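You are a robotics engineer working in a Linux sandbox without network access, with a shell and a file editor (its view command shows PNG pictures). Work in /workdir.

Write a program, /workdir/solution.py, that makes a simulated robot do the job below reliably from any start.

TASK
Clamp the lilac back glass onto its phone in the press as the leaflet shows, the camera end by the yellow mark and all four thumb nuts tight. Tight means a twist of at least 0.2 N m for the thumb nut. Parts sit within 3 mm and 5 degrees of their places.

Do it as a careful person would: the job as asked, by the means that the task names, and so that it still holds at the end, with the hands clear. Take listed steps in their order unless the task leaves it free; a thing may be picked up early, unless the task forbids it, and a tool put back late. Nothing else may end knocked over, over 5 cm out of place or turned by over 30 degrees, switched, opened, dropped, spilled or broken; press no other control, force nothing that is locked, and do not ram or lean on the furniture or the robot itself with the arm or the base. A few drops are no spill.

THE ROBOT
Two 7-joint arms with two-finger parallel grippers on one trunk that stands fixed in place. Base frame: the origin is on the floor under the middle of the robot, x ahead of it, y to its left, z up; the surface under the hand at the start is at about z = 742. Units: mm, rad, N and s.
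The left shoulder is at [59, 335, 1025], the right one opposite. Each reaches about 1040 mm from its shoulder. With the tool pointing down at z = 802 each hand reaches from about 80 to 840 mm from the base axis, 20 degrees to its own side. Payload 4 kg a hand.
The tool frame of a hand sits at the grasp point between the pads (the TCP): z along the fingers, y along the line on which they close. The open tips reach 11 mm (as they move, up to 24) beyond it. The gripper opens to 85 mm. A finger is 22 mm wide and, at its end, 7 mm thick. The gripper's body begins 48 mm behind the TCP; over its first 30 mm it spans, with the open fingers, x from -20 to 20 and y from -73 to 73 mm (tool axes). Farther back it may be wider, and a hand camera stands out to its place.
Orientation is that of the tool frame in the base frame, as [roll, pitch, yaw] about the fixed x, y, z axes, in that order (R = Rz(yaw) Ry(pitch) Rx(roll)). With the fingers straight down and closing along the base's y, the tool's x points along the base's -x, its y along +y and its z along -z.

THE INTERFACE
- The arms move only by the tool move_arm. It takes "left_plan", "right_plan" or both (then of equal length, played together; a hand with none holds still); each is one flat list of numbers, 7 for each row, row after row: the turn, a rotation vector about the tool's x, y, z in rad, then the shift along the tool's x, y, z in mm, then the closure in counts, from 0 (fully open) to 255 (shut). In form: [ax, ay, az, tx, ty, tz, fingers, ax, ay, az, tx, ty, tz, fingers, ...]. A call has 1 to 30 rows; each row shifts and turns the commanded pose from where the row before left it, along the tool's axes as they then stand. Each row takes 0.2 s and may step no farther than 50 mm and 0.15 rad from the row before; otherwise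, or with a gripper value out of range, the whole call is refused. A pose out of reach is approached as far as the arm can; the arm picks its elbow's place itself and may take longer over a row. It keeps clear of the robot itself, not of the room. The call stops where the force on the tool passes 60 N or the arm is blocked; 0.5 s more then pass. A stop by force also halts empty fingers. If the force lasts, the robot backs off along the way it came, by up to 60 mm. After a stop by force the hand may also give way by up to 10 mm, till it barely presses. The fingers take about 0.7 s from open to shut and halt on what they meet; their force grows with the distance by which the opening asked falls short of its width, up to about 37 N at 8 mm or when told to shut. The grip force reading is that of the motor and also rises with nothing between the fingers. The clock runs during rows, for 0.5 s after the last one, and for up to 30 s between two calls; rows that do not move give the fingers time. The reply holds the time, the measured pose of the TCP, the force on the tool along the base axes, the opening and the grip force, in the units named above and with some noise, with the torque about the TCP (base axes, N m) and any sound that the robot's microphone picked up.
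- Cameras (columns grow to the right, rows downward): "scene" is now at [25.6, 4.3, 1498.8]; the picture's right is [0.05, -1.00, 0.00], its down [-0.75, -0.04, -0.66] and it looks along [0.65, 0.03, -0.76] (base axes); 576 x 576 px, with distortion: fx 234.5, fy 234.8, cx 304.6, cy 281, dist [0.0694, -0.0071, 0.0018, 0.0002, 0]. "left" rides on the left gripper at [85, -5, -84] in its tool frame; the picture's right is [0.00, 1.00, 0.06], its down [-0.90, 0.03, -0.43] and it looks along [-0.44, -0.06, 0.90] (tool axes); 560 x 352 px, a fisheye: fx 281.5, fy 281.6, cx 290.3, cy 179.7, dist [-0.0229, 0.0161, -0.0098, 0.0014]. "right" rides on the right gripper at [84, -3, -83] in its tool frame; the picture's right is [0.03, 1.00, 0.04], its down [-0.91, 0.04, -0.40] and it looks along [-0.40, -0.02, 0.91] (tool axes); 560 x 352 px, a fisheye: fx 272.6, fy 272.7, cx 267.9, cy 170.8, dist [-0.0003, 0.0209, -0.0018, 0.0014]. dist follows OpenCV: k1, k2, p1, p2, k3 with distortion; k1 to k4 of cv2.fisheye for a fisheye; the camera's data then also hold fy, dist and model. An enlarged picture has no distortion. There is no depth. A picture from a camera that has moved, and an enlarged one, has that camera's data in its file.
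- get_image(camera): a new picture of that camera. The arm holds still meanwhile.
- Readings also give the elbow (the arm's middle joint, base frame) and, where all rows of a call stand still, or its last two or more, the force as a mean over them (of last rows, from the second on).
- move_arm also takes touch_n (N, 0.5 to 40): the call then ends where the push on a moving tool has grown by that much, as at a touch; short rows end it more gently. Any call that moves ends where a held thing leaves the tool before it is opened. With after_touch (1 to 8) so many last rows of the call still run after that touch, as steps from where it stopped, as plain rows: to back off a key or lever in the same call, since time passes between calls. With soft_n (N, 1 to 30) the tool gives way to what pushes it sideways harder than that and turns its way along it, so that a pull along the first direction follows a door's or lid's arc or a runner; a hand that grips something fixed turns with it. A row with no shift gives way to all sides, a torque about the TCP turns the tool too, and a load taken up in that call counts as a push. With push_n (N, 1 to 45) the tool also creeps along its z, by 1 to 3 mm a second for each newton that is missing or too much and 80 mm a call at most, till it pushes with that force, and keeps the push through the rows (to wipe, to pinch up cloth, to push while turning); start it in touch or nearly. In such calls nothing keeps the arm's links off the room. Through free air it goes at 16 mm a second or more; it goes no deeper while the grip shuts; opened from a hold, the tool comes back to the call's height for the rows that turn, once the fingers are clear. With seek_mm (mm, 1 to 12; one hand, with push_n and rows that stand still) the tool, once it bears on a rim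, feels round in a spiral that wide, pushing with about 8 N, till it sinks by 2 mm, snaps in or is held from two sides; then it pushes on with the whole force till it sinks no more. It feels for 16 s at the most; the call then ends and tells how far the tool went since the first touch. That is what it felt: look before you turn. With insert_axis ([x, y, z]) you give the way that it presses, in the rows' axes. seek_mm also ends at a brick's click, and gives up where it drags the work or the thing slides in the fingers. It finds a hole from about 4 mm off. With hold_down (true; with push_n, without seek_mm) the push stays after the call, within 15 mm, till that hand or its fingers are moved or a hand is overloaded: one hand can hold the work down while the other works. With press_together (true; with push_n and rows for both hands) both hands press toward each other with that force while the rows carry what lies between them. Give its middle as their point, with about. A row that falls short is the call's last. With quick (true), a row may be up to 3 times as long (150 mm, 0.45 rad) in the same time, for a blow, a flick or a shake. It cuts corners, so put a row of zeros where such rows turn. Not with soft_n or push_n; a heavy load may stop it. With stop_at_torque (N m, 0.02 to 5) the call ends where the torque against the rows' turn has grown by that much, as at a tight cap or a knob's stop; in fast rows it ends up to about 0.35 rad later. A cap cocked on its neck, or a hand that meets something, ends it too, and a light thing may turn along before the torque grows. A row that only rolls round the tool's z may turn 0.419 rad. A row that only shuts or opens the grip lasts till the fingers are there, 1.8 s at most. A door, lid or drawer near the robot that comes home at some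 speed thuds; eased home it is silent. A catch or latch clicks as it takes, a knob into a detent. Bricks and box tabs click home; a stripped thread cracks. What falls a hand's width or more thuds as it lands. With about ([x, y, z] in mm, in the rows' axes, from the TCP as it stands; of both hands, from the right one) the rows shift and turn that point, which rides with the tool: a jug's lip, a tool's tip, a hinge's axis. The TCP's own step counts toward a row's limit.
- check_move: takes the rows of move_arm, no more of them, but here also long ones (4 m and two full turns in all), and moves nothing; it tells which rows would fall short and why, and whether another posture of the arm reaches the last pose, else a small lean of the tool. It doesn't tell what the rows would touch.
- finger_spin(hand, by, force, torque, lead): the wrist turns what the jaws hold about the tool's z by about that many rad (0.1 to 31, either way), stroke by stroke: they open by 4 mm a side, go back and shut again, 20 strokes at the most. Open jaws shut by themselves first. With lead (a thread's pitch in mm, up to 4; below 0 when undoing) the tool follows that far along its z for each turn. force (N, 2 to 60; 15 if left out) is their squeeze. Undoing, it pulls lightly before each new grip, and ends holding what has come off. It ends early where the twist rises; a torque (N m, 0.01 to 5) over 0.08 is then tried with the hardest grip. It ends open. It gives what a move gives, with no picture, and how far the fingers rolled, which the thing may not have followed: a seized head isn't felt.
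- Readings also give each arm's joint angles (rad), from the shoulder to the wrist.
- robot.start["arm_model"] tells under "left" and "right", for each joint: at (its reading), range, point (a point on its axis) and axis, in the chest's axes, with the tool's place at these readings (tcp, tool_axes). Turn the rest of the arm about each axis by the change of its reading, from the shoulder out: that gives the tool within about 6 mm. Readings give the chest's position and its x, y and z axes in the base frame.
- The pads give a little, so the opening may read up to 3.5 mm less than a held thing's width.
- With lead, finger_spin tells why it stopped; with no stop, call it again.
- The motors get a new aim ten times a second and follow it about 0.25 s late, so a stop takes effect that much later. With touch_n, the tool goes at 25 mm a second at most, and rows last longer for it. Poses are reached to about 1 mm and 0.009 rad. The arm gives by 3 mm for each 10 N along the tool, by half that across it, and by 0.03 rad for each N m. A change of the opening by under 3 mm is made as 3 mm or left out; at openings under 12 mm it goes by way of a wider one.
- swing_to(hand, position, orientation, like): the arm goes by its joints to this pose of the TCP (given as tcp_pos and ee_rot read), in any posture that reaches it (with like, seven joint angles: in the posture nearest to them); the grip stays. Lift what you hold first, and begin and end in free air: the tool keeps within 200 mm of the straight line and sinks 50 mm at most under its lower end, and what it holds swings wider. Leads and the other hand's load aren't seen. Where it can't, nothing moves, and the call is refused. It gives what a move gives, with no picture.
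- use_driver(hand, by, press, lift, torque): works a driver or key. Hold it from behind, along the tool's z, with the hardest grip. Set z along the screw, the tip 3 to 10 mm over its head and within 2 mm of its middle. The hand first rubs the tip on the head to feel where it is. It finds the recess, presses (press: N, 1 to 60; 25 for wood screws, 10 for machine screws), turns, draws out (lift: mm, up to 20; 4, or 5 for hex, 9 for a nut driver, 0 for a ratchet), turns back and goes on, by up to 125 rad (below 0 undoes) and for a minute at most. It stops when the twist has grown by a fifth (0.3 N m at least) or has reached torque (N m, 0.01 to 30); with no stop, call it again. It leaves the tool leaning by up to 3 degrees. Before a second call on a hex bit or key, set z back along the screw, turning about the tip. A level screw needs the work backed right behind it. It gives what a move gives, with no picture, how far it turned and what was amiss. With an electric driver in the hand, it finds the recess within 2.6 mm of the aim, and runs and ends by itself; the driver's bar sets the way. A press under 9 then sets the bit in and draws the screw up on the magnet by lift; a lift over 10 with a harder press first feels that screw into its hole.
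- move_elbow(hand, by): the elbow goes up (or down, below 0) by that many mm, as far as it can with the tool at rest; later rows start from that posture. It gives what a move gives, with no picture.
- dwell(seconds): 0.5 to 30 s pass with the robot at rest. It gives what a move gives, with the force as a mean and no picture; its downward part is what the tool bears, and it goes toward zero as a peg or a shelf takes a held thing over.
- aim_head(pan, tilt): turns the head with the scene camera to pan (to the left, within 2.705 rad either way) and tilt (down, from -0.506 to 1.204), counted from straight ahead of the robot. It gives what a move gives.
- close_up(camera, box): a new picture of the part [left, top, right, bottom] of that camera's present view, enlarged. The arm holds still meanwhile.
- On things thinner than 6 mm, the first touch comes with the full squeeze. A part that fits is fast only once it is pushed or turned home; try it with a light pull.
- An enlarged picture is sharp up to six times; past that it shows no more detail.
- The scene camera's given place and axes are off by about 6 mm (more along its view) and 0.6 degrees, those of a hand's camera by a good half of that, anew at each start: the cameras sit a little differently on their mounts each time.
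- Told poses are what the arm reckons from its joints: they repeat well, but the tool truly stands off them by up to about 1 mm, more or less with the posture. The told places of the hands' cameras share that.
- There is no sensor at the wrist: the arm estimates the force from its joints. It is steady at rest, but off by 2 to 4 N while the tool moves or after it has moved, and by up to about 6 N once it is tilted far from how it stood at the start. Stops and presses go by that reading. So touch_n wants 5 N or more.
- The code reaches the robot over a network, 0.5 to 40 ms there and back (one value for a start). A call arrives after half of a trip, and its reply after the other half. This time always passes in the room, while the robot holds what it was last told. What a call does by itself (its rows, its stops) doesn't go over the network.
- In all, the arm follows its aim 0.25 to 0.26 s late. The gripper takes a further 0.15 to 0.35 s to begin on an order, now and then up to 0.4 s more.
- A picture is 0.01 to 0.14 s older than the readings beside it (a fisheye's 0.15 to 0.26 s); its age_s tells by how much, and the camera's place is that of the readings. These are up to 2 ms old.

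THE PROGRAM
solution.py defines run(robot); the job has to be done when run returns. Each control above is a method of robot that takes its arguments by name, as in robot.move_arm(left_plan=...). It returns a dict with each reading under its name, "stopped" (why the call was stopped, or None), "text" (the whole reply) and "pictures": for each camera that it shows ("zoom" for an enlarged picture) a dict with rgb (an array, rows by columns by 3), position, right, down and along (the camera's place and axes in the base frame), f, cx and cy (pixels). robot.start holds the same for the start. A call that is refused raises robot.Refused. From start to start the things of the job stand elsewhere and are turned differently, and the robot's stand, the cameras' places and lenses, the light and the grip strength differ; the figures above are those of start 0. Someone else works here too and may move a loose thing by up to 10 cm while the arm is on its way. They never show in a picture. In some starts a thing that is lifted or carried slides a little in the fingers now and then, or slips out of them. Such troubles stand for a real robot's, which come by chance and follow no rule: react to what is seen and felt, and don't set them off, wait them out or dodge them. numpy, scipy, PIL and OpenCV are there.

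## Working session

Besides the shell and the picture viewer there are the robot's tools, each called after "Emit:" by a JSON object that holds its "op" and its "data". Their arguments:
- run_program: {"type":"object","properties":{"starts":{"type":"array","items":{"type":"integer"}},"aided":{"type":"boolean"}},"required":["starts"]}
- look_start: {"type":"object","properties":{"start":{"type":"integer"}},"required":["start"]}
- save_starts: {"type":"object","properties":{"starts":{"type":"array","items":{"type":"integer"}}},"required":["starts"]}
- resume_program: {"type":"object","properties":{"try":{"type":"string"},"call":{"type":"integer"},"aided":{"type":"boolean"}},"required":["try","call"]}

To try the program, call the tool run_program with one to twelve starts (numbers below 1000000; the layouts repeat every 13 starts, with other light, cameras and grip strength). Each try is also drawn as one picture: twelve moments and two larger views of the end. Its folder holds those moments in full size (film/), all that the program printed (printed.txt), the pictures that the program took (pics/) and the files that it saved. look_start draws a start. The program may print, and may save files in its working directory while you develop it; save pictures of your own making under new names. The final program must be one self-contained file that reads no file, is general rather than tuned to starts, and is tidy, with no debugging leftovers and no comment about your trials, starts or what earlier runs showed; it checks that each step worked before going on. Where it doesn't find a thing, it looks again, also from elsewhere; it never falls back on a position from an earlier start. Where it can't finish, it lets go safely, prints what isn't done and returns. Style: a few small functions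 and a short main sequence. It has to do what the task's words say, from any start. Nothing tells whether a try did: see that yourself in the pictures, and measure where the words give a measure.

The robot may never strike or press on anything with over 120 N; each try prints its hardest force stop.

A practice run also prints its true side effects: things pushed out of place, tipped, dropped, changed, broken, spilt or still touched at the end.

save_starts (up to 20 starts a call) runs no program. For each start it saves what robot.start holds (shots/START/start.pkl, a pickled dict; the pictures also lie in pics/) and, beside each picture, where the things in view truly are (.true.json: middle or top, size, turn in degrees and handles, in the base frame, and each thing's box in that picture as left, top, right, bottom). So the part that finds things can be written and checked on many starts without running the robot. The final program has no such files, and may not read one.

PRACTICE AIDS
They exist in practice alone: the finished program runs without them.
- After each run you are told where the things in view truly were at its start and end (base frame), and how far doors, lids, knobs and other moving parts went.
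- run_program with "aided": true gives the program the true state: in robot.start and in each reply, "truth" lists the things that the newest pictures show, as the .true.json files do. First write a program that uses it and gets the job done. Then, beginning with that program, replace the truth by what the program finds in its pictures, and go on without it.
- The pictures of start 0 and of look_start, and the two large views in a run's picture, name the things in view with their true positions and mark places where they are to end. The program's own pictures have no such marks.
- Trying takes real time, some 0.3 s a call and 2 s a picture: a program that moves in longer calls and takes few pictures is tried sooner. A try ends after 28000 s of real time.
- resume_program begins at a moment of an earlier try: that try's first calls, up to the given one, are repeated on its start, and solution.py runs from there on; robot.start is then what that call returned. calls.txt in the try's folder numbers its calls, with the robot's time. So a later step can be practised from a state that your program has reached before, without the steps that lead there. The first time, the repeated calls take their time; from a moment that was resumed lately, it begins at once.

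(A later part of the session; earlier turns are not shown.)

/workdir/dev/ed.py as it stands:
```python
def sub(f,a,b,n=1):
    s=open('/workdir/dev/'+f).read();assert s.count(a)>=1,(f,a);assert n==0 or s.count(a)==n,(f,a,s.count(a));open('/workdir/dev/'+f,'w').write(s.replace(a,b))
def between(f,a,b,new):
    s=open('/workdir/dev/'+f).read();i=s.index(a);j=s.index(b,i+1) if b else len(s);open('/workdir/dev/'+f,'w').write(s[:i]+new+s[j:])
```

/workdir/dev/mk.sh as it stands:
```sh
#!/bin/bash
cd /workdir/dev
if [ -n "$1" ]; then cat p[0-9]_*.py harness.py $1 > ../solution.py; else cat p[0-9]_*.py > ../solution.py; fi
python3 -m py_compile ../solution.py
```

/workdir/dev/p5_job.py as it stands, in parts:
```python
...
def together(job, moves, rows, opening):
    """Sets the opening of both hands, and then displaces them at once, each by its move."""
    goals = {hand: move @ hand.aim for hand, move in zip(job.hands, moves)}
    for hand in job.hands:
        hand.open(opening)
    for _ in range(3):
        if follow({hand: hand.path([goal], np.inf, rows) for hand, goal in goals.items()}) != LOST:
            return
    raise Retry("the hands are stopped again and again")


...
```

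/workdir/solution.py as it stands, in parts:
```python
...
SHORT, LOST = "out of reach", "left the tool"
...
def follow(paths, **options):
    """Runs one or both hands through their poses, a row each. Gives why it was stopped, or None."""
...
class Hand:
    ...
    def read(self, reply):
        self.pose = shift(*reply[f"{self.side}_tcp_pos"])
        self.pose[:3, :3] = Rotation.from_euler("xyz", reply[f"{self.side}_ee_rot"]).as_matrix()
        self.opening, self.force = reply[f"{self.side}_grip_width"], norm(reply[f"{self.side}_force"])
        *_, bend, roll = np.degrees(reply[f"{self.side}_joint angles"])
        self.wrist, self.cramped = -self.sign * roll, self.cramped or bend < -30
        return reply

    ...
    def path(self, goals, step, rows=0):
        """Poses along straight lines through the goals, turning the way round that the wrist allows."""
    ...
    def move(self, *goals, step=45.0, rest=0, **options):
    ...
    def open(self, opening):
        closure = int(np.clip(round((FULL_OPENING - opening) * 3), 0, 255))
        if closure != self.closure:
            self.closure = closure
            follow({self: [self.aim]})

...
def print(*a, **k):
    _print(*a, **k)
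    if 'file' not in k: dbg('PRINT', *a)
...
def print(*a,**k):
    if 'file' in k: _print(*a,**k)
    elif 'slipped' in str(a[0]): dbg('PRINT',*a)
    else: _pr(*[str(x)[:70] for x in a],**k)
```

View /workdir/view/m.png

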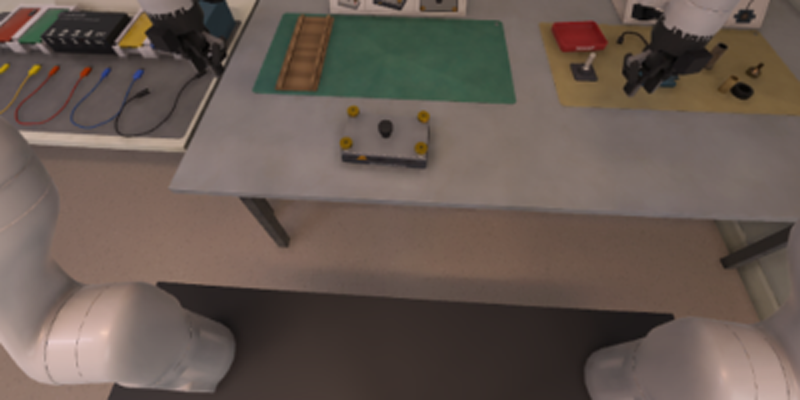

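```bash
cd /workdir/dev; cat > edit.py <<'E'
from ed import *
sub('p5_job.py','''    """Sets the opening of both hands, and then displaces them at once, each by its move."""''','''    """Sets the opening of both hands and displaces them at once, each by its move. Shut hands halt at a slip."""''')
sub('p5_job.py','''        if follow({hand: hand.path([goal], np.inf, rows) for hand, goal in goals.items()}) != LOST:''','''        if follow({hand: hand.path([goal], np.inf, rows) for hand, goal in goals.items()}) != LOST or not opening:''')
E
python3 edit.py; python3 fake.py 0.015 6; mkdir -p old/v43; cp p[0-9]_*.py old/v43/; ./mk.sh; grep -c "dbg\|HARNESS" ../solution.py; awk 'length>120' ../solution.py | wc -l
```

```text
0:457/5 1:555/11 2:461/6 3:467/4 4:454/5 5:443/5 0
0
```

Emit:
{"op": "run_program", "data": {"starts": [43,44,45,46,47,48,49,50,51,52], "aided": false}}

```text
start 43: the program ran to its end; ended at 1584 s after 581 calls; force stops 0; side effects: none; picture: runs/043_start43/film.png
truly, at the start (base frame, mm): press base middle [691.0, 30.0, 778.0], turned -97.0 degrees; plain silicone pad middle [835.0, 75.0, 750.0], turned -108.0 degrees; freshly glued phone middle [692.0, 280.0, 767.0], turned -78.0 degrees; lilac back glass middle [786.0, 283.0, 762.0], turned -96.0 degrees; windowed silicone pad middle [885.0, 286.0, 764.0], turned -82.0 degrees; pressure plate middle [845.0, -146.0, 770.0], turned -84.0 degrees; end stop middle [653.0, 158.0, 756.0], turned -87.0 degrees; end stop middle [763.0, 151.0, 756.0], turned -109.0 degrees; nylon spacer middle [634.0, -184.0, 753.0], turned -85.0 degrees; nylon spacer middle [666.0, -115.0, 753.0], turned -126.0 degrees; nylon spacer middle [622.0, -93.0, 753.0], turned -82.0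 degrees; nylon spacer middle [776.0, -267.0, 753.0], turned -74.0 degrees; thumb nut middle [663.0, -152.0, 755.0], turned -104.0 degrees; thumb nut middle [736.0, -145.0, 755.0], turned -106.0 degrees; thumb nut middle [724.0, -196.0, 755.0], turned -78.0 degrees; thumb nut middle [690.0, -229.0, 755.0], turned -104.0 degrees
truly, at the end (base frame, mm): press base middle [686.0, 32.0, 778.0], turned -97.0 degrees; plain silicone pad middle [686.0, 31.0, 765.0], turned -97.0 degrees; freshly glued phone middle [686.0, 32.0, 773.0], turned -97.0 degrees; lilac back glass middle [686.0, 31.0, 776.0], turned -97.0 degrees; windowed silicone pad middle [686.0, 32.0, 779.0], turned -97.0 degrees; pressure plate middle [686.0, 32.0, 803.0], turned -97.0 degrees; end stop middle [695.0, 104.0, 772.0], turned -98.0 degrees; end stop middle [678.0, -39.0, 772.0], turned -97.0 degrees; nylon spacer middle [718.0, -53.0, 796.0], turned -84.0 degrees; nylon spacer middle [634.0, -42.0, 796.0], turned -177.0 degrees; nylon spacer middle [653.0, 117.0, 796.0], turned -63.0 degrees; nylon spacer middle [737.0, 107.0, 796.0], turned -26.0 degrees; thumb nut middle [654.0, 117.0, 808.0], turned -85.0 degrees; thumb nut middle [635.0, -42.0, 808.0], turned -55.0 degrees; thumb nut middle [738.0, 107.0, 808.0], turned -85.0 degrees; thumb nut middle [718.0, -52.0, 808.0], turned -71.0 degrees
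Done: the back glass is clamped on its phone, and all four nuts are tight.

start 44: the program ran to its end; ended at 1867 s after 701 calls; force stops 0; side effects: none; picture: runs/043_start44/film.png
truly, at the start (base frame, mm): press base middle [691.0, -12.0, 763.0], turned -92.0 degrees; plain silicone pad middle [819.0, 33.0, 735.0], turned -116.0 degrees; freshly glued phone middle [653.0, 261.0, 751.0], turned 96.0 degrees; lilac back glass middle [776.0, 245.0, 747.0], turned 74.0 degrees; windowed silicone pad middle [873.0, 222.0, 749.0], turned -100.0 degrees; pressure plate middle [813.0, -216.0, 754.0], turned -85.0 degrees; end stop middle [649.0, 114.0, 740.0], turned -75.0 degrees; end stop middle [640.0, -200.0, 740.0], turned -101.0 degrees; nylon spacer middle [688.0, -175.0, 737.0], turned -56.0 degrees; nylon spacer middle [633.0, -133.0, 737.0], turned -87.0 degrees; nylon spacer middle [593.0, -171.0, 737.0], turned -84.0 degrees; nylon spacer middle [722.0, -346.0, 737.0], turned -93.0 degrees; thumb nut middle [707.0, -222.0, 739.0], turned -116.0 degrees; thumb nut middle [705.0, 121.0, 739.0], turned -122.0 degrees; thumb nut middle [587.0, -286.0, 739.0], turned -97.0 degrees; thumb nut middle [637.0, -305.0, 739.0], turned -105.0 degrees
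truly, at the end (base frame, mm): press base middle [692.0, -12.0, 763.0], turned -92.0 degrees; plain silicone pad middle [693.0, -13.0, 750.0], turned 88.0 degrees; freshly glued phone middle [693.0, -12.0, 757.0], turned -92.0 degrees; lilac back glass middle [692.0, -12.0, 760.0], turned -93.0 degrees; windowed silicone pad middle [692.0, -12.0, 763.0], turned -92.0 degrees; pressure plate middle [692.0, -11.0, 788.0], turned -92.0 degrees; end stop middle [696.0, 60.0, 756.0], turned -92.0 degrees; end stop middle [690.0, -84.0, 756.0], turned -92.0 degrees; nylon spacer middle [653.0, 69.0, 781.0], turned -23.0 degrees; nylon spacer middle [731.0, -93.0, 781.0], turned -134.0 degrees; nylon spacer middle [738.0, 65.0, 781.0], turned -58.0 degrees; nylon spacer middle [647.0, -90.0, 781.0], turned -4.0 degrees; thumb nut middle [738.0, 66.0, 793.0], turned -137.0 degrees; thumb nut middle [731.0, -94.0, 793.0], turned -135.0 degrees; thumb nut middle [647.0, -90.0, 793.0], turned -81.0 degrees; thumb nut middle [654.0, 70.0, 793.0], turned -104.0 degrees
fitting the spacer: it slipped out of the fingers
fitting the spacer: it slipped out of the fingers
Done: the back glass is clamped on its phone, and all four nuts are tight.

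start 45: the program ran to its end; ended at 1778 s after 648 calls; force stops 0; side effects: none; picture: runs/043_start45/film.png
truly, at the start (base frame, mm): press base middle [691.0, 89.0, 778.0], turned -90.0 degrees; plain silicone pad middle [865.0, 142.0, 750.0], turned -93.0 degrees; freshly glued phone middle [617.0, 359.0, 766.0], turned 82.0 degrees; lilac back glass middle [731.0, 340.0, 762.0], turned -99.0 degrees; windowed silicone pad middle [830.0, 331.0, 764.0], turned 74.0 degrees; pressure plate middle [845.0, -46.0, 769.0], turned -83.0 degrees; end stop middle [664.0, -66.0, 755.0], turned -90.0 degrees; end stop middle [754.0, 212.0, 755.0], turned -88.0 degrees; nylon spacer middle [618.0, -119.0, 752.0], turned -100.0 degrees; nylon spacer middle [666.0, 229.0, 752.0], turned -60.0 degrees; nylon spacer middle [713.0, -113.0, 752.0], turned -82.0 degrees; nylon spacer middle [672.0, -193.0, 752.0], turned -102.0 degrees; thumb nut middle [736.0, -190.0, 754.0], turned -115.0 degrees; thumb nut middle [750.0, -119.0, 754.0], turned -120.0 degrees; thumb nut middle [631.0, -177.0, 754.0], turned -106.0 degrees; thumb nut middle [731.0, -54.0, 754.0], turned -85.0 degrees
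truly, at the end (base frame, mm): press base middle [692.0, 84.0, 778.0], turned -90.0 degrees; plain silicone pad middle [693.0, 83.0, 765.0], turned -90.0 degrees; freshly glued phone middle [692.0, 84.0, 772.0], turned -90.0 degrees; lilac back glass middle [692.0, 83.0, 776.0], turned -90.0 degrees; windowed silicone pad middle [692.0, 84.0, 779.0], turned -90.0 degrees; pressure plate middle [692.0, 85.0, 803.0], turned -90.0 degrees; end stop middle [693.0, 12.0, 771.0], turned -90.0 degrees; end stop middle [693.0, 156.0, 771.0], turned -90.0 degrees; nylon spacer middle [734.0, 4.0, 796.0], turned -79.0 degrees; nylon spacer middle [650.0, 164.0, 796.0], turned -71.0 degrees; nylon spacer middle [650.0, 4.0, 796.0], turned -39.0 degrees; nylon spacer middle [734.0, 164.0, 796.0], turned -55.0 degrees; thumb nut middle [734.0, 4.0, 808.0], turned -56.0 degrees; thumb nut middle [734.0, 164.0, 808.0], turned -127.0 degrees; thumb nut middle [650.0, 164.0, 808.0], turned -94.0 degrees; thumb nut middle [650.0, 4.0, 808.0], turned -45.0 degrees
fitting the back glass: it doesn't sit in its place
Done: the back glass is clamped on its phone, and all four nuts are tight.

start 46: the program ran to its end; ended at 1638 s after 586 calls; force stops 0; side effects: none; picture: runs/043_start46/film.png
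truly, at the start (base frame, mm): press base middle [709.0, 35.0, 773.0], turned -96.0 degrees; plain silicone pad middle [858.0, 58.0, 745.0], turned -123.0 degrees; freshly glued phone middle [659.0, 252.0, 762.0], turned 142.0 degrees; lilac back glass middle [785.0, 263.0, 757.0], turned 100.0 degrees; windowed silicone pad middle [883.0, 271.0, 759.0], turned -95.0 degrees; pressure plate middle [830.0, -178.0, 765.0], turned -86.0 degrees; end stop middle [687.0, 160.0, 751.0], turned -98.0 degrees; end stop middle [757.0, 159.0, 751.0], turned -98.0 degrees; nylon spacer middle [616.0, -194.0, 748.0], turned -98.0 degrees; nylon spacer middle [752.0, -164.0, 748.0], turned -50.0 degrees; nylon spacer middle [731.0, -216.0, 748.0], turned -117.0 degrees; nylon spacer middle [613.0, -250.0, 748.0], turned -118.0 degrees; thumb nut middle [646.0, -145.0, 750.0], turned -70.0 degrees; thumb nut middle [672.0, -204.0, 750.0], turned -99.0 degrees; thumb nut middle [712.0, -101.0, 750.0], turned -96.0 degrees; thumb nut middle [751.0, -287.0, 750.0], turned -74.0 degrees
truly, at the end (base frame, mm): press base middle [709.0, 34.0, 773.0], turned -96.0 degrees; plain silicone pad middle [709.0, 32.0, 760.0], turned 84.0 degrees; freshly glued phone middle [709.0, 34.0, 768.0], turned -96.0 degrees; lilac back glass middle [709.0, 33.0, 771.0], turned -95.0 degrees; windowed silicone pad middle [709.0, 33.0, 774.0], turned -96.0 degrees; pressure plate middle [708.0, 34.0, 798.0], turned -96.0 degrees; end stop middle [717.0, 105.0, 767.0], turned -96.0 degrees; end stop middle [702.0, -38.0, 767.0], turned -96.0 degrees; nylon spacer middle [675.0, 118.0, 791.0], turned -63.0 degrees; nylon spacer middle [758.0, 109.0, 791.0], turned -89.0 degrees; nylon spacer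 middle [658.0, -42.0, 791.0], turned -94.0 degrees; thumb nut middle [675.0, 118.0, 803.0], turned -62.0 degrees; thumb nut middle [742.0, -50.0, 803.0], turned -66.0 degrees; thumb nut middle [659.0, -42.0, 803.0], turned -59.0 degrees; thumb nut middle [759.0, 109.0, 803.0], turned -77.0 degrees; new element middle [717.0, -471.0, 782.0], turned -133.0 degrees
Done: the back glass is clamped on its phone, and all four nuts are tight.

start 47: the program ran to its end; ended at 1615 s after 570 calls; force stops 0; side effects: none; picture: runs/043_start47/film.png
truly, at the start (base frame, mm): press base middle [677.0, -2.0, 764.0], turned -81.0 degrees; plain silicone pad middle [827.0, 29.0, 737.0], turned -83.0 degrees; freshly glued phone middle [672.0, 302.0, 753.0], turned 73.0 degrees; lilac back glass middle [777.0, 260.0, 749.0], turned -97.0 degrees; windowed silicone pad middle [867.0, 230.0, 751.0], turned -95.0 degrees; pressure plate middle [837.0, -205.0, 756.0], turned -103.0 degrees; end stop middle [646.0, -201.0, 742.0], turned -72.0 degrees; end stop middle [708.0, 145.0, 742.0], turned -91.0 degrees; nylon spacer middle [721.0, -161.0, 739.0], turned -103.0 degrees; nylon spacer middle [598.0, -168.0, 739.0], turned -115.0 degrees; nylon spacer middle [732.0, -271.0, 739.0], turned -97.0 degrees; nylon spacer middle [728.0, -211.0, 739.0], turned -61.0 degrees; thumb nut middle [654.0, -280.0, 741.0], turned -78.0 degrees; thumb nut middle [664.0, -152.0, 741.0], turned -77.0 degrees; thumb nut middle [652.0, 177.0, 741.0], turned -101.0 degrees; thumb nut middle [702.0, -240.0, 741.0], turned -94.0 degrees
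truly, at the end (base frame, mm): press base middle [677.0, 0.0, 764.0], turned -81.0 degrees; plain silicone pad middle [677.0, -1.0, 752.0], turned -81.0 degrees; freshly glued phone middle [677.0, 0.0, 759.0], turned -81.0 degrees; lilac back glass middle [677.0, 0.0, 762.0], turned -81.0 degrees; windowed silicone pad middle [677.0, 0.0, 765.0], turned -81.0 degrees; pressure plate middle [677.0, 0.0, 790.0], turned -81.0 degrees; end stop middle [689.0, -71.0, 758.0], turned -81.0 degrees; end stop middle [666.0, 71.0, 758.0], turned -81.0 degrees; nylon spacer middle [623.0, 73.0, 783.0], turned -67.0 degrees; nylon spacer middle [730.0, -72.0, 783.0], turned -101.0 degrees; nylon spacer middle [706.0, 85.0, 783.0], turned -23.0 degrees; nylon spacer middle [647.0, -85.0, 783.0], turned -73.0 degrees; thumb nut middle [706.0, 86.0, 795.0], turned -63.0 degrees; thumb nut middle [731.0, -72.0, 795.0], turned -45.0 degrees; thumb nut middle [623.0, 73.0, 795.0], turned -141.0 degrees; thumb nut middle [648.0, -85.0, 795.0], turned -62.0 degrees
Done: the back glass is clamped on its phone, and all four nuts are tight.

start 48: the program ran to its end; ended at 1943 s after 687 calls; force stops 0; side effects: none; picture: runs/043_start48/film.png
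truly, at the start (base frame, mm): press base middle [691.0, 37.0, 766.0], turned -102.0 degrees; plain silicone pad middle [877.0, 74.0, 738.0], turned -82.0 degrees; freshly glued phone middle [649.0, 265.0, 754.0], turned -85.0 degrees; lilac back glass middle [764.0, 282.0, 750.0], turned 101.0 degrees; windowed silicone pad middle [859.0, 297.0, 752.0], turned 105.0 degrees; pressure plate middle [839.0, -141.0, 757.0], turned -102.0 degrees; end stop middle [649.0, 165.0, 743.0], turned -79.0 degrees; end stop middle [749.0, 176.0, 743.0], turned -82.0 degrees; nylon spacer middle [698.0, -217.0, 740.0], turned -102.0 degrees; nylon spacer middle [747.0, -198.0, 740.0], turned -104.0 degrees; nylon spacer middle [769.0, -273.0, 740.0], turned -80.0 degrees; nylon spacer middle [663.0, -242.0, 740.0], turned -71.0 degrees; thumb nut middle [618.0, -174.0, 742.0], turned -96.0 degrees; thumb nut middle [643.0, -119.0, 742.0], turned -102.0 degrees; thumb nut middle [668.0, -188.0, 742.0], turned -87.0 degrees; thumb nut middle [737.0, -136.0, 742.0], turned -101.0 degrees
truly, at the end (base frame, mm): press base middle [690.0, 41.0, 766.0], turned -102.0 degrees; plain silicone pad middle [690.0, 40.0, 753.0], turned -102.0 degrees; freshly glued phone middle [689.0, 40.0, 760.0], turned -102.0 degrees; lilac back glass middle [690.0, 40.0, 764.0], turned -102.0 degrees; windowed silicone pad middle [690.0, 40.0, 767.0], turned -102.0 degrees; pressure plate middle [690.0, 41.0, 791.0], turned -102.0 degrees; end stop middle [676.0, -30.0, 759.0], turned -102.0 degrees; end stop middle [705.0, 111.0, 759.0], turned -101.0 degrees; nylon spacer middle [632.0, -29.0, 784.0], turned -16.0 degrees; nylon spacer middle [665.0, 127.0, 784.0], turned -62.0 degrees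; nylon spacer middle [714.0, -47.0, 784.0], turned -44.0 degrees; nylon spacer middle [747.0, 110.0, 784.0], turned -41.0 degrees; thumb nut middle [633.0, -29.0, 796.0], turned -44.0 degrees; thumb nut middle [747.0, 110.0, 796.0], turned -111.0 degrees; thumb nut middle [665.0, 127.0, 796.0], turned -94.0 degrees; thumb nut middle [715.0, -46.0, 796.0], turned -47.0 degrees
fitting the thumb nut: it slipped out of the fingers
Done: the back glass is clamped on its phone, and all four nuts are tight.

start 49: the program ran to its end; ended at 1745 s after 623 calls; force stops 0; side effects: none; picture: runs/043_start49/film.png
truly, at the start (base frame, mm): press base middle [701.0, 47.0, 772.0], turned -90.0 degrees; plain silicone pad middle [853.0, 98.0, 745.0], turned -99.0 degrees; freshly glued phone middle [629.0, 289.0, 761.0], turned 129.0 degrees; lilac back glass middle [740.0, 293.0, 757.0], turned -76.0 degrees; windowed silicone pad middle [837.0, 317.0, 759.0], turned 106.0 degrees; pressure plate middle [853.0, -139.0, 764.0], turned -85.0 degrees; end stop middle [648.0, 184.0, 750.0], turned -104.0 degrees; end stop middle [789.0, 162.0, 750.0], turned -92.0 degrees; nylon spacer middle [701.0, -106.0, 747.0], turned -134.0 degrees; nylon spacer middle [753.0, -119.0, 747.0], turned -104.0 degrees; nylon spacer middle [750.0, -179.0, 747.0], turned -46.0 degrees; nylon spacer middle [760.0, -210.0, 747.0], turned -127.0 degrees; thumb nut middle [628.0, -68.0, 749.0], turned -68.0 degrees; thumb nut middle [658.0, -137.0, 749.0], turned -76.0 degrees; thumb nut middle [628.0, -222.0, 749.0], turned -114.0 degrees; thumb nut middle [688.0, -200.0, 749.0], turned -117.0 degrees
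truly, at the end (base frame, mm): press base middle [701.0, 49.0, 772.0], turned -90.0 degrees; plain silicone pad middle [701.0, 48.0, 760.0], turned -90.0 degrees; freshly glued phone middle [701.0, 48.0, 767.0], turned -90.0 degrees; lilac back glass middle [701.0, 49.0, 770.0], turned -90.0 degrees; windowed silicone pad middle [701.0, 48.0, 773.0], turned -90.0 degrees; pressure plate middle [701.0, 49.0, 798.0], turned -90.0 degrees; end stop middle [702.0, 121.0, 766.0], turned -90.0 degrees; end stop middle [701.0, -23.0, 766.0], turned -90.0 degrees; nylon spacer middle [659.0, 129.0, 791.0], turned -100.0 degrees; nylon spacer middle [743.0, -32.0, 791.0], turned -85.0 degrees; nylon spacer middle [658.0, -31.0, 791.0], turned -23.0 degrees; nylon spacer middle [744.0, 129.0, 791.0], turned -31.0 degrees; thumb nut middle [659.0, -31.0, 803.0], turned -67.0 degrees; thumb nut middle [743.0, -31.0, 803.0], turned -25.0 degrees; thumb nut middle [744.0, 129.0, 803.0], turned -117.0 degrees; thumb nut middle [660.0, 129.0, 803.0], turned -114.0 degrees
fitting the back glass: it doesn't sit in its place
fitting the back glass: it doesn't sit in its place
Done: the back glass is clamped on its phone, and all four nuts are tight.

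start 50: the program ran to its end; ended at 1638 s after 578 calls; force stops 0; side effects: none; picture: runs/043_start50/film.png
truly, at the start (base frame, mm): press base middle [707.0, 48.0, 781.0], turned -101.0 degrees; plain silicone pad middle [855.0, 100.0, 753.0], turned -120.0 degrees; freshly glued phone middle [648.0, 300.0, 770.0], turned 90.0 degrees; lilac back glass middle [763.0, 296.0, 765.0], turned -93.0 degrees; windowed silicone pad middle [865.0, 291.0, 767.0], turned 95.0 degrees; pressure plate middle [845.0, -108.0, 773.0], turned -112.0 degrees; end stop middle [664.0, 211.0, 759.0], turned -93.0 degrees; end stop middle [771.0, 192.0, 759.0], turned -84.0 degrees; nylon spacer middle [752.0, -107.0, 756.0], turned -68.0 degrees; nylon spacer middle [688.0, -250.0, 756.0], turned -77.0 degrees; nylon spacer middle [723.0, -154.0, 756.0], turned -86.0 degrees; nylon spacer middle [647.0, -133.0, 756.0], turned -62.0 degrees; thumb nut middle [655.0, -170.0, 758.0], turned -96.0 degrees; thumb nut middle [711.0, -83.0, 758.0], turned -113.0 degrees; thumb nut middle [620.0, -219.0, 758.0], turned -73.0 degrees; thumb nut middle [631.0, -62.0, 758.0], turned -59.0 degrees
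truly, at the end (base frame, mm): press base middle [703.0, 52.0, 781.0], turned -101.0 degrees; plain silicone pad middle [703.0, 51.0, 768.0], turned 78.0 degrees; freshly glued phone middle [703.0, 52.0, 776.0], turned -102.0 degrees; lilac back glass middle [703.0, 53.0, 779.0], turned -102.0 degrees; windowed silicone pad middle [703.0, 52.0, 782.0], turned -102.0 degrees; pressure plate middle [703.0, 52.0, 806.0], turned -101.0 degrees; end stop middle [689.0, -18.0, 775.0], turned -102.0 degrees; end stop middle [718.0, 123.0, 775.0], turned -101.0 degrees; nylon spacer middle [760.0, 122.0, 799.0], turned -25.0 degrees; nylon spacer middle [729.0, -34.0, 799.0], turned -59.0 degrees; nylon spacer middle [677.0, 139.0, 799.0], turned -53.0 degrees; nylon spacer middle [646.0, -17.0, 799.0], turned -96.0 degrees; thumb nut middle [678.0, 139.0, 811.0], turned -90.0 degrees; thumb nut middle [646.0, -18.0, 811.0], turned -81.0 degrees; thumb nut middle [729.0, -34.0, 811.0], turned -23.0 degrees; thumb nut middle [760.0, 122.0, 811.0], turned -80.0 degrees
fitting the thumb nut: it slipped out of the fingers
Done: the back glass is clamped on its phone, and all four nuts are tight.

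start 51: the program ran to its end; ended at 1708 s after 612 calls; force stops 0; side effects: none; picture: runs/043_start51/film.png
truly, at the start (base frame, mm): press base middle [692.0, -21.0, 768.0], turned -118.0 degrees; plain silicone pad middle [831.0, -39.0, 741.0], turned -106.0 degrees; freshly glued phone middle [669.0, 223.0, 757.0], turned 72.0 degrees; lilac back glass middle [767.0, 211.0, 753.0], turned 82.0 degrees; windowed silicone pad middle [870.0, 198.0, 755.0], turned 73.0 degrees; pressure plate middle [826.0, -243.0, 760.0], turned -90.0 degrees; end stop middle [668.0, -198.0, 746.0], turned 106.0 degrees; end stop middle [711.0, -289.0, 746.0], turned -66.0 degrees; nylon spacer middle [748.0, -185.0, 743.0], turned -84.0 degrees; nylon spacer middle [697.0, -257.0, 743.0], turned -102.0 degrees; nylon spacer middle [667.0, 117.0, 743.0], turned -99.0 degrees; nylon spacer middle [596.0, -265.0, 743.0], turned -112.0 degrees; thumb nut middle [615.0, -143.0, 745.0], turned -69.0 degrees; thumb nut middle [645.0, -312.0, 745.0], turned -75.0 degrees; thumb nut middle [749.0, 120.0, 745.0], turned -96.0 degrees; thumb nut middle [629.0, -239.0, 745.0], turned -99.0 degrees
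truly, at the end (base frame, mm): press base middle [694.0, -27.0, 768.0], turned -102.0 degrees; plain silicone pad middle [694.0, -27.0, 756.0], turned -102.0 degrees; freshly glued phone middle [694.0, -28.0, 763.0], turned -101.0 degrees; lilac back glass middle [694.0, -28.0, 766.0], turned -102.0 degrees; windowed silicone pad middle [693.0, -27.0, 769.0], turned -102.0 degrees; pressure plate middle [693.0, -27.0, 794.0], turned -102.0 degrees; end stop middle [709.0, 43.0, 762.0], turned 78.0 degrees; end stop middle [679.0, -98.0, 762.0], turned -102.0 degrees; nylon spacer middle [669.0, 59.0, 787.0], turned -47.0 degrees; nylon spacer middle [751.0, 42.0, 787.0], turned -57.0 degrees; nylon spacer middle [718.0, -115.0, 787.0], turned -124.0 degrees; nylon spacer middle [636.0, -97.0, 787.0], turned -100.0 degrees; thumb nut middle [719.0, -114.0, 799.0], turned -21.0 degrees; thumb nut middle [669.0, 60.0, 799.0], turned -43.0 degrees; thumb nut middle [636.0, -97.0, 799.0], turned -96.0 degrees; thumb nut middle [751.0, 43.0, 799.0], turned -106.0 degrees
setting up the press: the press didn't follow the hands
Done: the back glass is clamped on its phone, and all four nuts are tight.

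start 52: the program ran to its end; ended at 1668 s after 587 calls; force stops 0; side effects: none; picture: runs/043_start52/film.png
truly, at the start (base frame, mm): press base middle [658.0, 58.0, 774.0], turned -87.0 degrees; plain silicone pad middle [849.0, 109.0, 747.0], turned -103.0 degrees; freshly glued phone middle [666.0, 295.0, 763.0], turned 93.0 degrees; lilac back glass middle [754.0, 295.0, 759.0], turned 75.0 degrees; windowed silicone pad middle [852.0, 288.0, 761.0], turned 95.0 degrees; pressure plate middle [825.0, -114.0, 766.0], turned -79.0 degrees; end stop middle [646.0, 187.0, 752.0], turned -83.0 degrees; end stop middle [642.0, -199.0, 752.0], turned -131.0 degrees; nylon spacer middle [699.0, -105.0, 749.0], turned -90.0 degrees; nylon spacer middle [737.0, -137.0, 749.0], turned -109.0 degrees; nylon spacer middle [727.0, -215.0, 749.0], turned -104.0 degrees; nylon spacer middle [748.0, 180.0, 749.0], turned -91.0 degrees; thumb nut middle [604.0, -123.0, 751.0], turned -88.0 degrees; thumb nut middle [712.0, -181.0, 751.0], turned -116.0 degrees; thumb nut middle [612.0, -235.0, 751.0], turned -99.0 degrees; thumb nut middle [650.0, -76.0, 751.0], turned -123.0 degrees
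truly, at the end (base frame, mm): press base middle [652.0, 59.0, 774.0], turned -87.0 degrees; plain silicone pad middle [652.0, 58.0, 762.0], turned -87.0 degrees; freshly glued phone middle [653.0, 59.0, 769.0], turned -87.0 degrees; lilac back glass middle [653.0, 58.0, 772.0], turned -88.0 degrees; windowed silicone pad middle [652.0, 59.0, 775.0], turned -87.0 degrees; pressure plate middle [653.0, 59.0, 800.0], turned -87.0 degrees; end stop middle [649.0, 131.0, 768.0], turned -87.0 degrees; end stop middle [656.0, -13.0, 768.0], turned -87.0 degrees; nylon spacer middle [699.0, -20.0, 793.0], turned -72.0 degrees; nylon spacer middle [690.0, 140.0, 793.0], turned -92.0 degrees; nylon spacer middle [614.0, -23.0, 793.0], turned 15.0 degrees; nylon spacer middle [606.0, 136.0, 793.0], turned -109.0 degrees; thumb nut middle [690.0, 141.0, 805.0], turned -111.0 degrees; thumb nut middle [606.0, 137.0, 805.0], turned -109.0 degrees; thumb nut middle [698.0, -19.0, 805.0], turned -49.0 degrees; thumb nut middle [615.0, -23.0, 805.0], turned -92.0 degrees
Done: the back glass is clamped on its phone, and all four nuts are tight.
```

```bash
cd /workdir; ls -la solution.py; md5sum solution.py; wc -l solution.py; ls runs | tail -15; ls runs/043_start51 runs/043_start46; python3 -c "import ast;ast.parse(open('solution.py').read());print('ok')"; grep -nE "truth|open\(|pickle|imwrite|\.save\(|np\.load" solution.py
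```

```text
-rw-r--r-- 1 agent agent 72482 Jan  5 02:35 solution.py
6191f6ab9988fc1ffb0954ff25869b44  solution.py
1472 solution.py
042_start16
042_start17
042_start18
042_start21
042_start23
043_start43
043_start44
043_start45
043_start46
043_start47
043_start48
043_start49
043_start50
043_start51
043_start52
runs/043_start46:
calls.txt
film
film.png
pics
printed.txt
solution.py

runs/043_start51:
calls.txt
film
film.png
pics
printed.txt
solution.py
ok
614:    def open(self, opening):
759:    hand.open(FULL_OPENING)
795:    hand.open(20)
844:        hand.open(opening)
860:        hand.open(free)
1043:    hand.open(FULL_OPENING)
1062:    hand.open(load.wide)
1068:    hand.open(load.width - 9)
1130:    hand.open(opening)
1147:    hand.open(FULL_OPENING)
1162:    hand.open(opening)
1218:    hand.open(load.wide)
1369:            hand.open(hand.load.width + 8)
1385:    hand.open(NUT.size[0] + 11)
1430:    hand.open(hand.opening + 10 * hand.blocked())
```

```bash
cd /workdir; for s in 43 44 45 46 47 48 49 50 51 52; do echo "== $s"; cat runs/043_start$s/printed.txt; done
```

```text
== 43
Done: the back glass is clamped on its phone, and all four nuts are tight.
== 44
fitting the spacer: it slipped out of the fingers
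fitting the spacer: it slipped out of the fingers
Done: the back glass is clamped on its phone, and all four nuts are tight.
== 45
fitting the back glass: it doesn't sit in its place
Done: the back glass is clamped on its phone, and all four nuts are tight.
== 46
Done: the back glass is clamped on its phone, and all four nuts are tight.
== 47
Done: the back glass is clamped on its phone, and all four nuts are tight.
== 48
fitting the thumb nut: it slipped out of the fingers
Done: the back glass is clamped on its phone, and all four nuts are tight.
== 49
fitting the back glass: it doesn't sit in its place
fitting the back glass: it doesn't sit in its place
Done: the back glass is clamped on its phone, and all four nuts are tight.
== 50
fitting the thumb nut: it slipped out of the fingers
Done: the back glass is clamped on its phone, and all four nuts are tight.
== 51
setting up the press: the press didn't follow the hands
Done: the back glass is clamped on its phone, and all four nuts are tight.
== 52
Done: the back glass is clamped on its phone, and all four nuts are tight.
```

View /workdir/runs/043_start46/film.png

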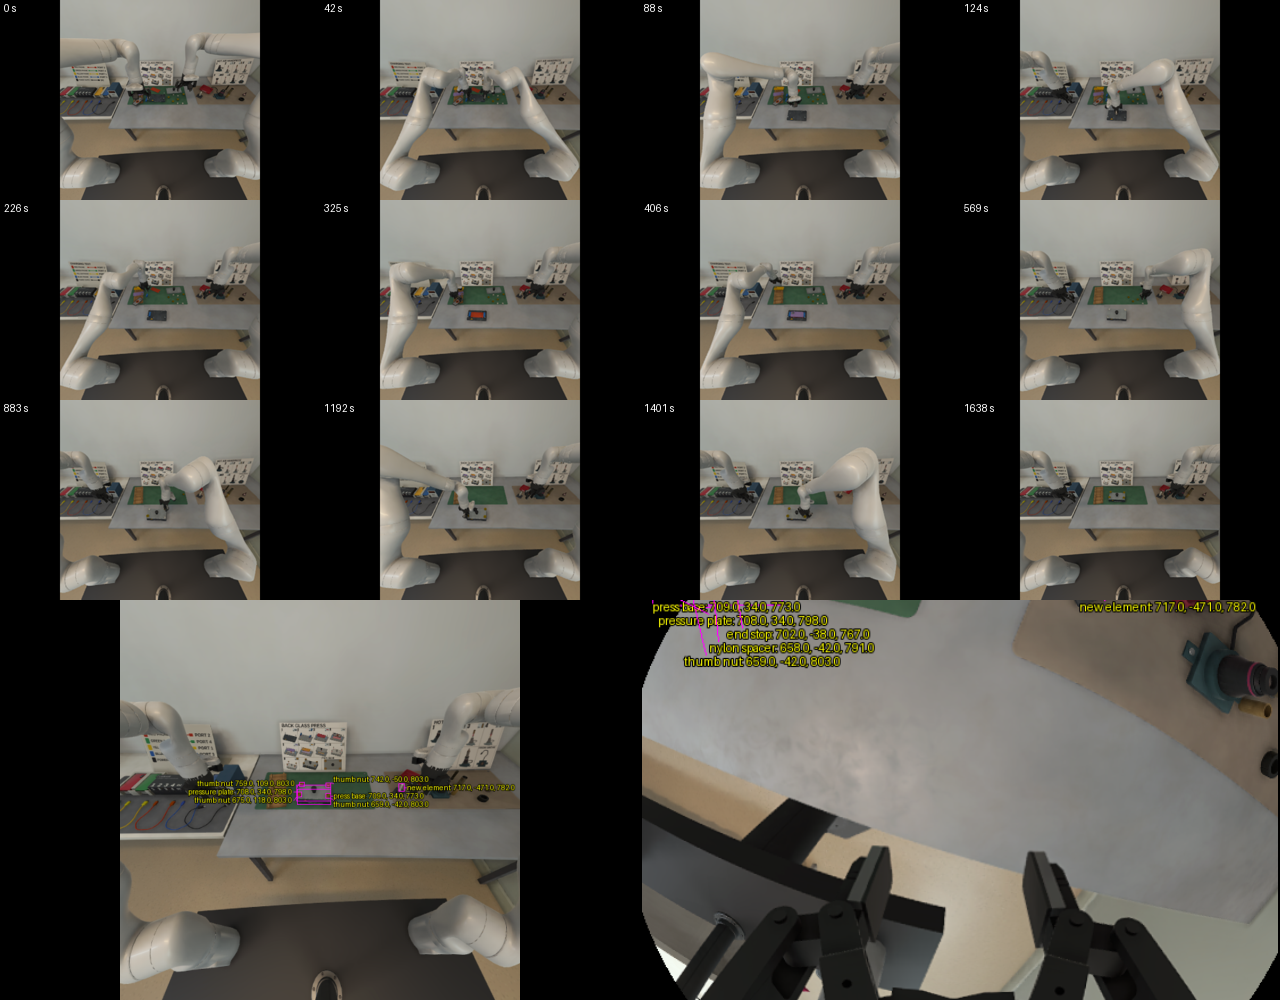

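```bash
cd /workdir; md5sum solution.py runs/043_start*/solution.py; grep -niE "start [0-9]|trial|debug|earlier run|TODO" solution.py; tail -50 solution.py
```

```text
6191f6ab9988fc1ffb0954ff25869b44  solution.py
6191f6ab9988fc1ffb0954ff25869b44  runs/043_start43/solution.py
6191f6ab9988fc1ffb0954ff25869b44  runs/043_start44/solution.py
6191f6ab9988fc1ffb0954ff25869b44  runs/043_start45/solution.py
6191f6ab9988fc1ffb0954ff25869b44  runs/043_start46/solution.py
6191f6ab9988fc1ffb0954ff25869b44  runs/043_start47/solution.py
6191f6ab9988fc1ffb0954ff25869b44  runs/043_start48/solution.py
6191f6ab9988fc1ffb0954ff25869b44  runs/043_start49/solution.py
6191f6ab9988fc1ffb0954ff25869b44  runs/043_start50/solution.py
6191f6ab9988fc1ffb0954ff25869b44  runs/043_start51/solution.py
6191f6ab9988fc1ffb0954ff25869b44  runs/043_start52/solution.py
1462:    job, todo = Job(robot, hands, busy=hands[0]), list(steps())
1464:        while todo:
1465:            attempt(job, *todo[0])
1466:            del todo[0]
1469:        print(f"Stopped, as {reason}. Not done: {', '.join(step[0] for step in todo)}.")

def free_hand(job):
    """Brings the busy hand up and leaves it empty."""
    hand = job.busy
    if hand.load and hand.blocked():
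        set_down(job, hand)
    hand.load = None
    hand.open(hand.opening + 10 * hand.blocked())
    hand.move(hand.lifted(hand.aim, job.floor()), step=15)


def attempt(job, name, step, *details):
    """Does a step. After a mishap it frees the hand, finds the press anew and tries again."""
    job.mishap, job.failed, job.searches = None, [], 0
    for _ in range(10):
        try:
            if job.mishap is not None:
                free_hand(job)
                set_up(job)
            return step(job, *details)
        except (Retry, job.robot.Refused) as mishap:
            print(f"{name}: {mishap}")
            job.mishap = job.busy.pose[:2, 3]
    raise GiveUp(f"{name} failed again and again")


def steps():
    yield "setting up the press", set_up
    yield "finding the parts", survey, *LOOKOUTS[:3]
    for kind, seat in STEPS:
        yield f"fitting the {kind.name}", install, kind, seat
        if kind is NUT:
            yield "running the nut down", start_nut
    yield "tightening the nuts", tighten
    yield "putting the press back", put_press_back


def run(robot):
    hands = [Hand(robot, "left"), Hand(robot, "right")]
    job, todo = Job(robot, hands, busy=hands[0]), list(steps())
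    try:
        while todo:
            attempt(job, *todo[0])
            del todo[0]
        print("Done: the back glass is clamped on its phone, and all four nuts are tight.")
    except GiveUp as reason:
        print(f"Stopped, as {reason}. Not done: {', '.join(step[0] for step in todo)}.")
    for leave in (partial(free_hand, job), hands[0].park, hands[1].park):
        with suppress(Retry, robot.Refused):
            leave()
```

View /workdir/runs/043_start51/film.png

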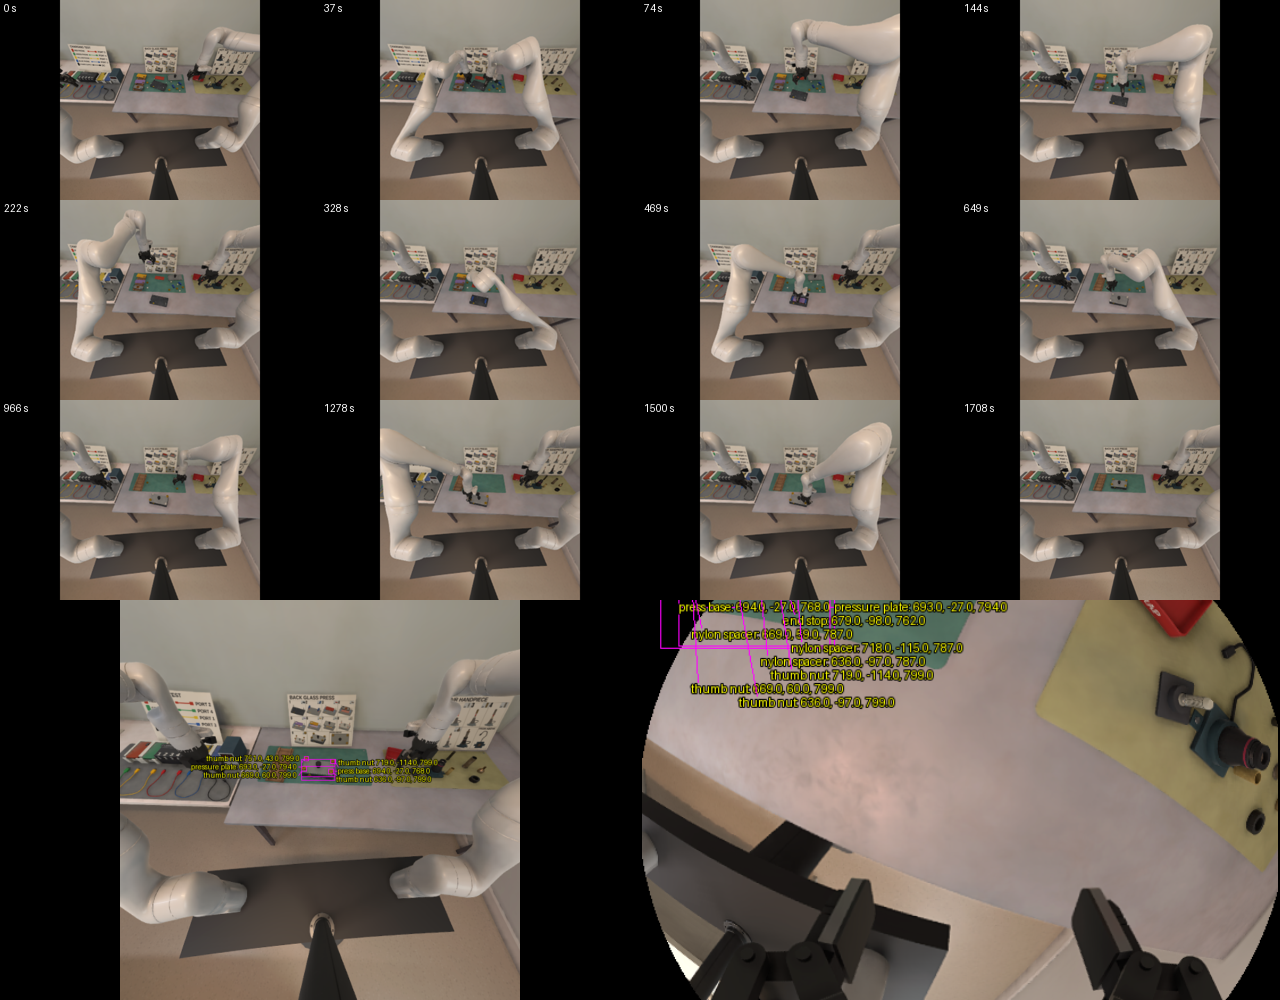

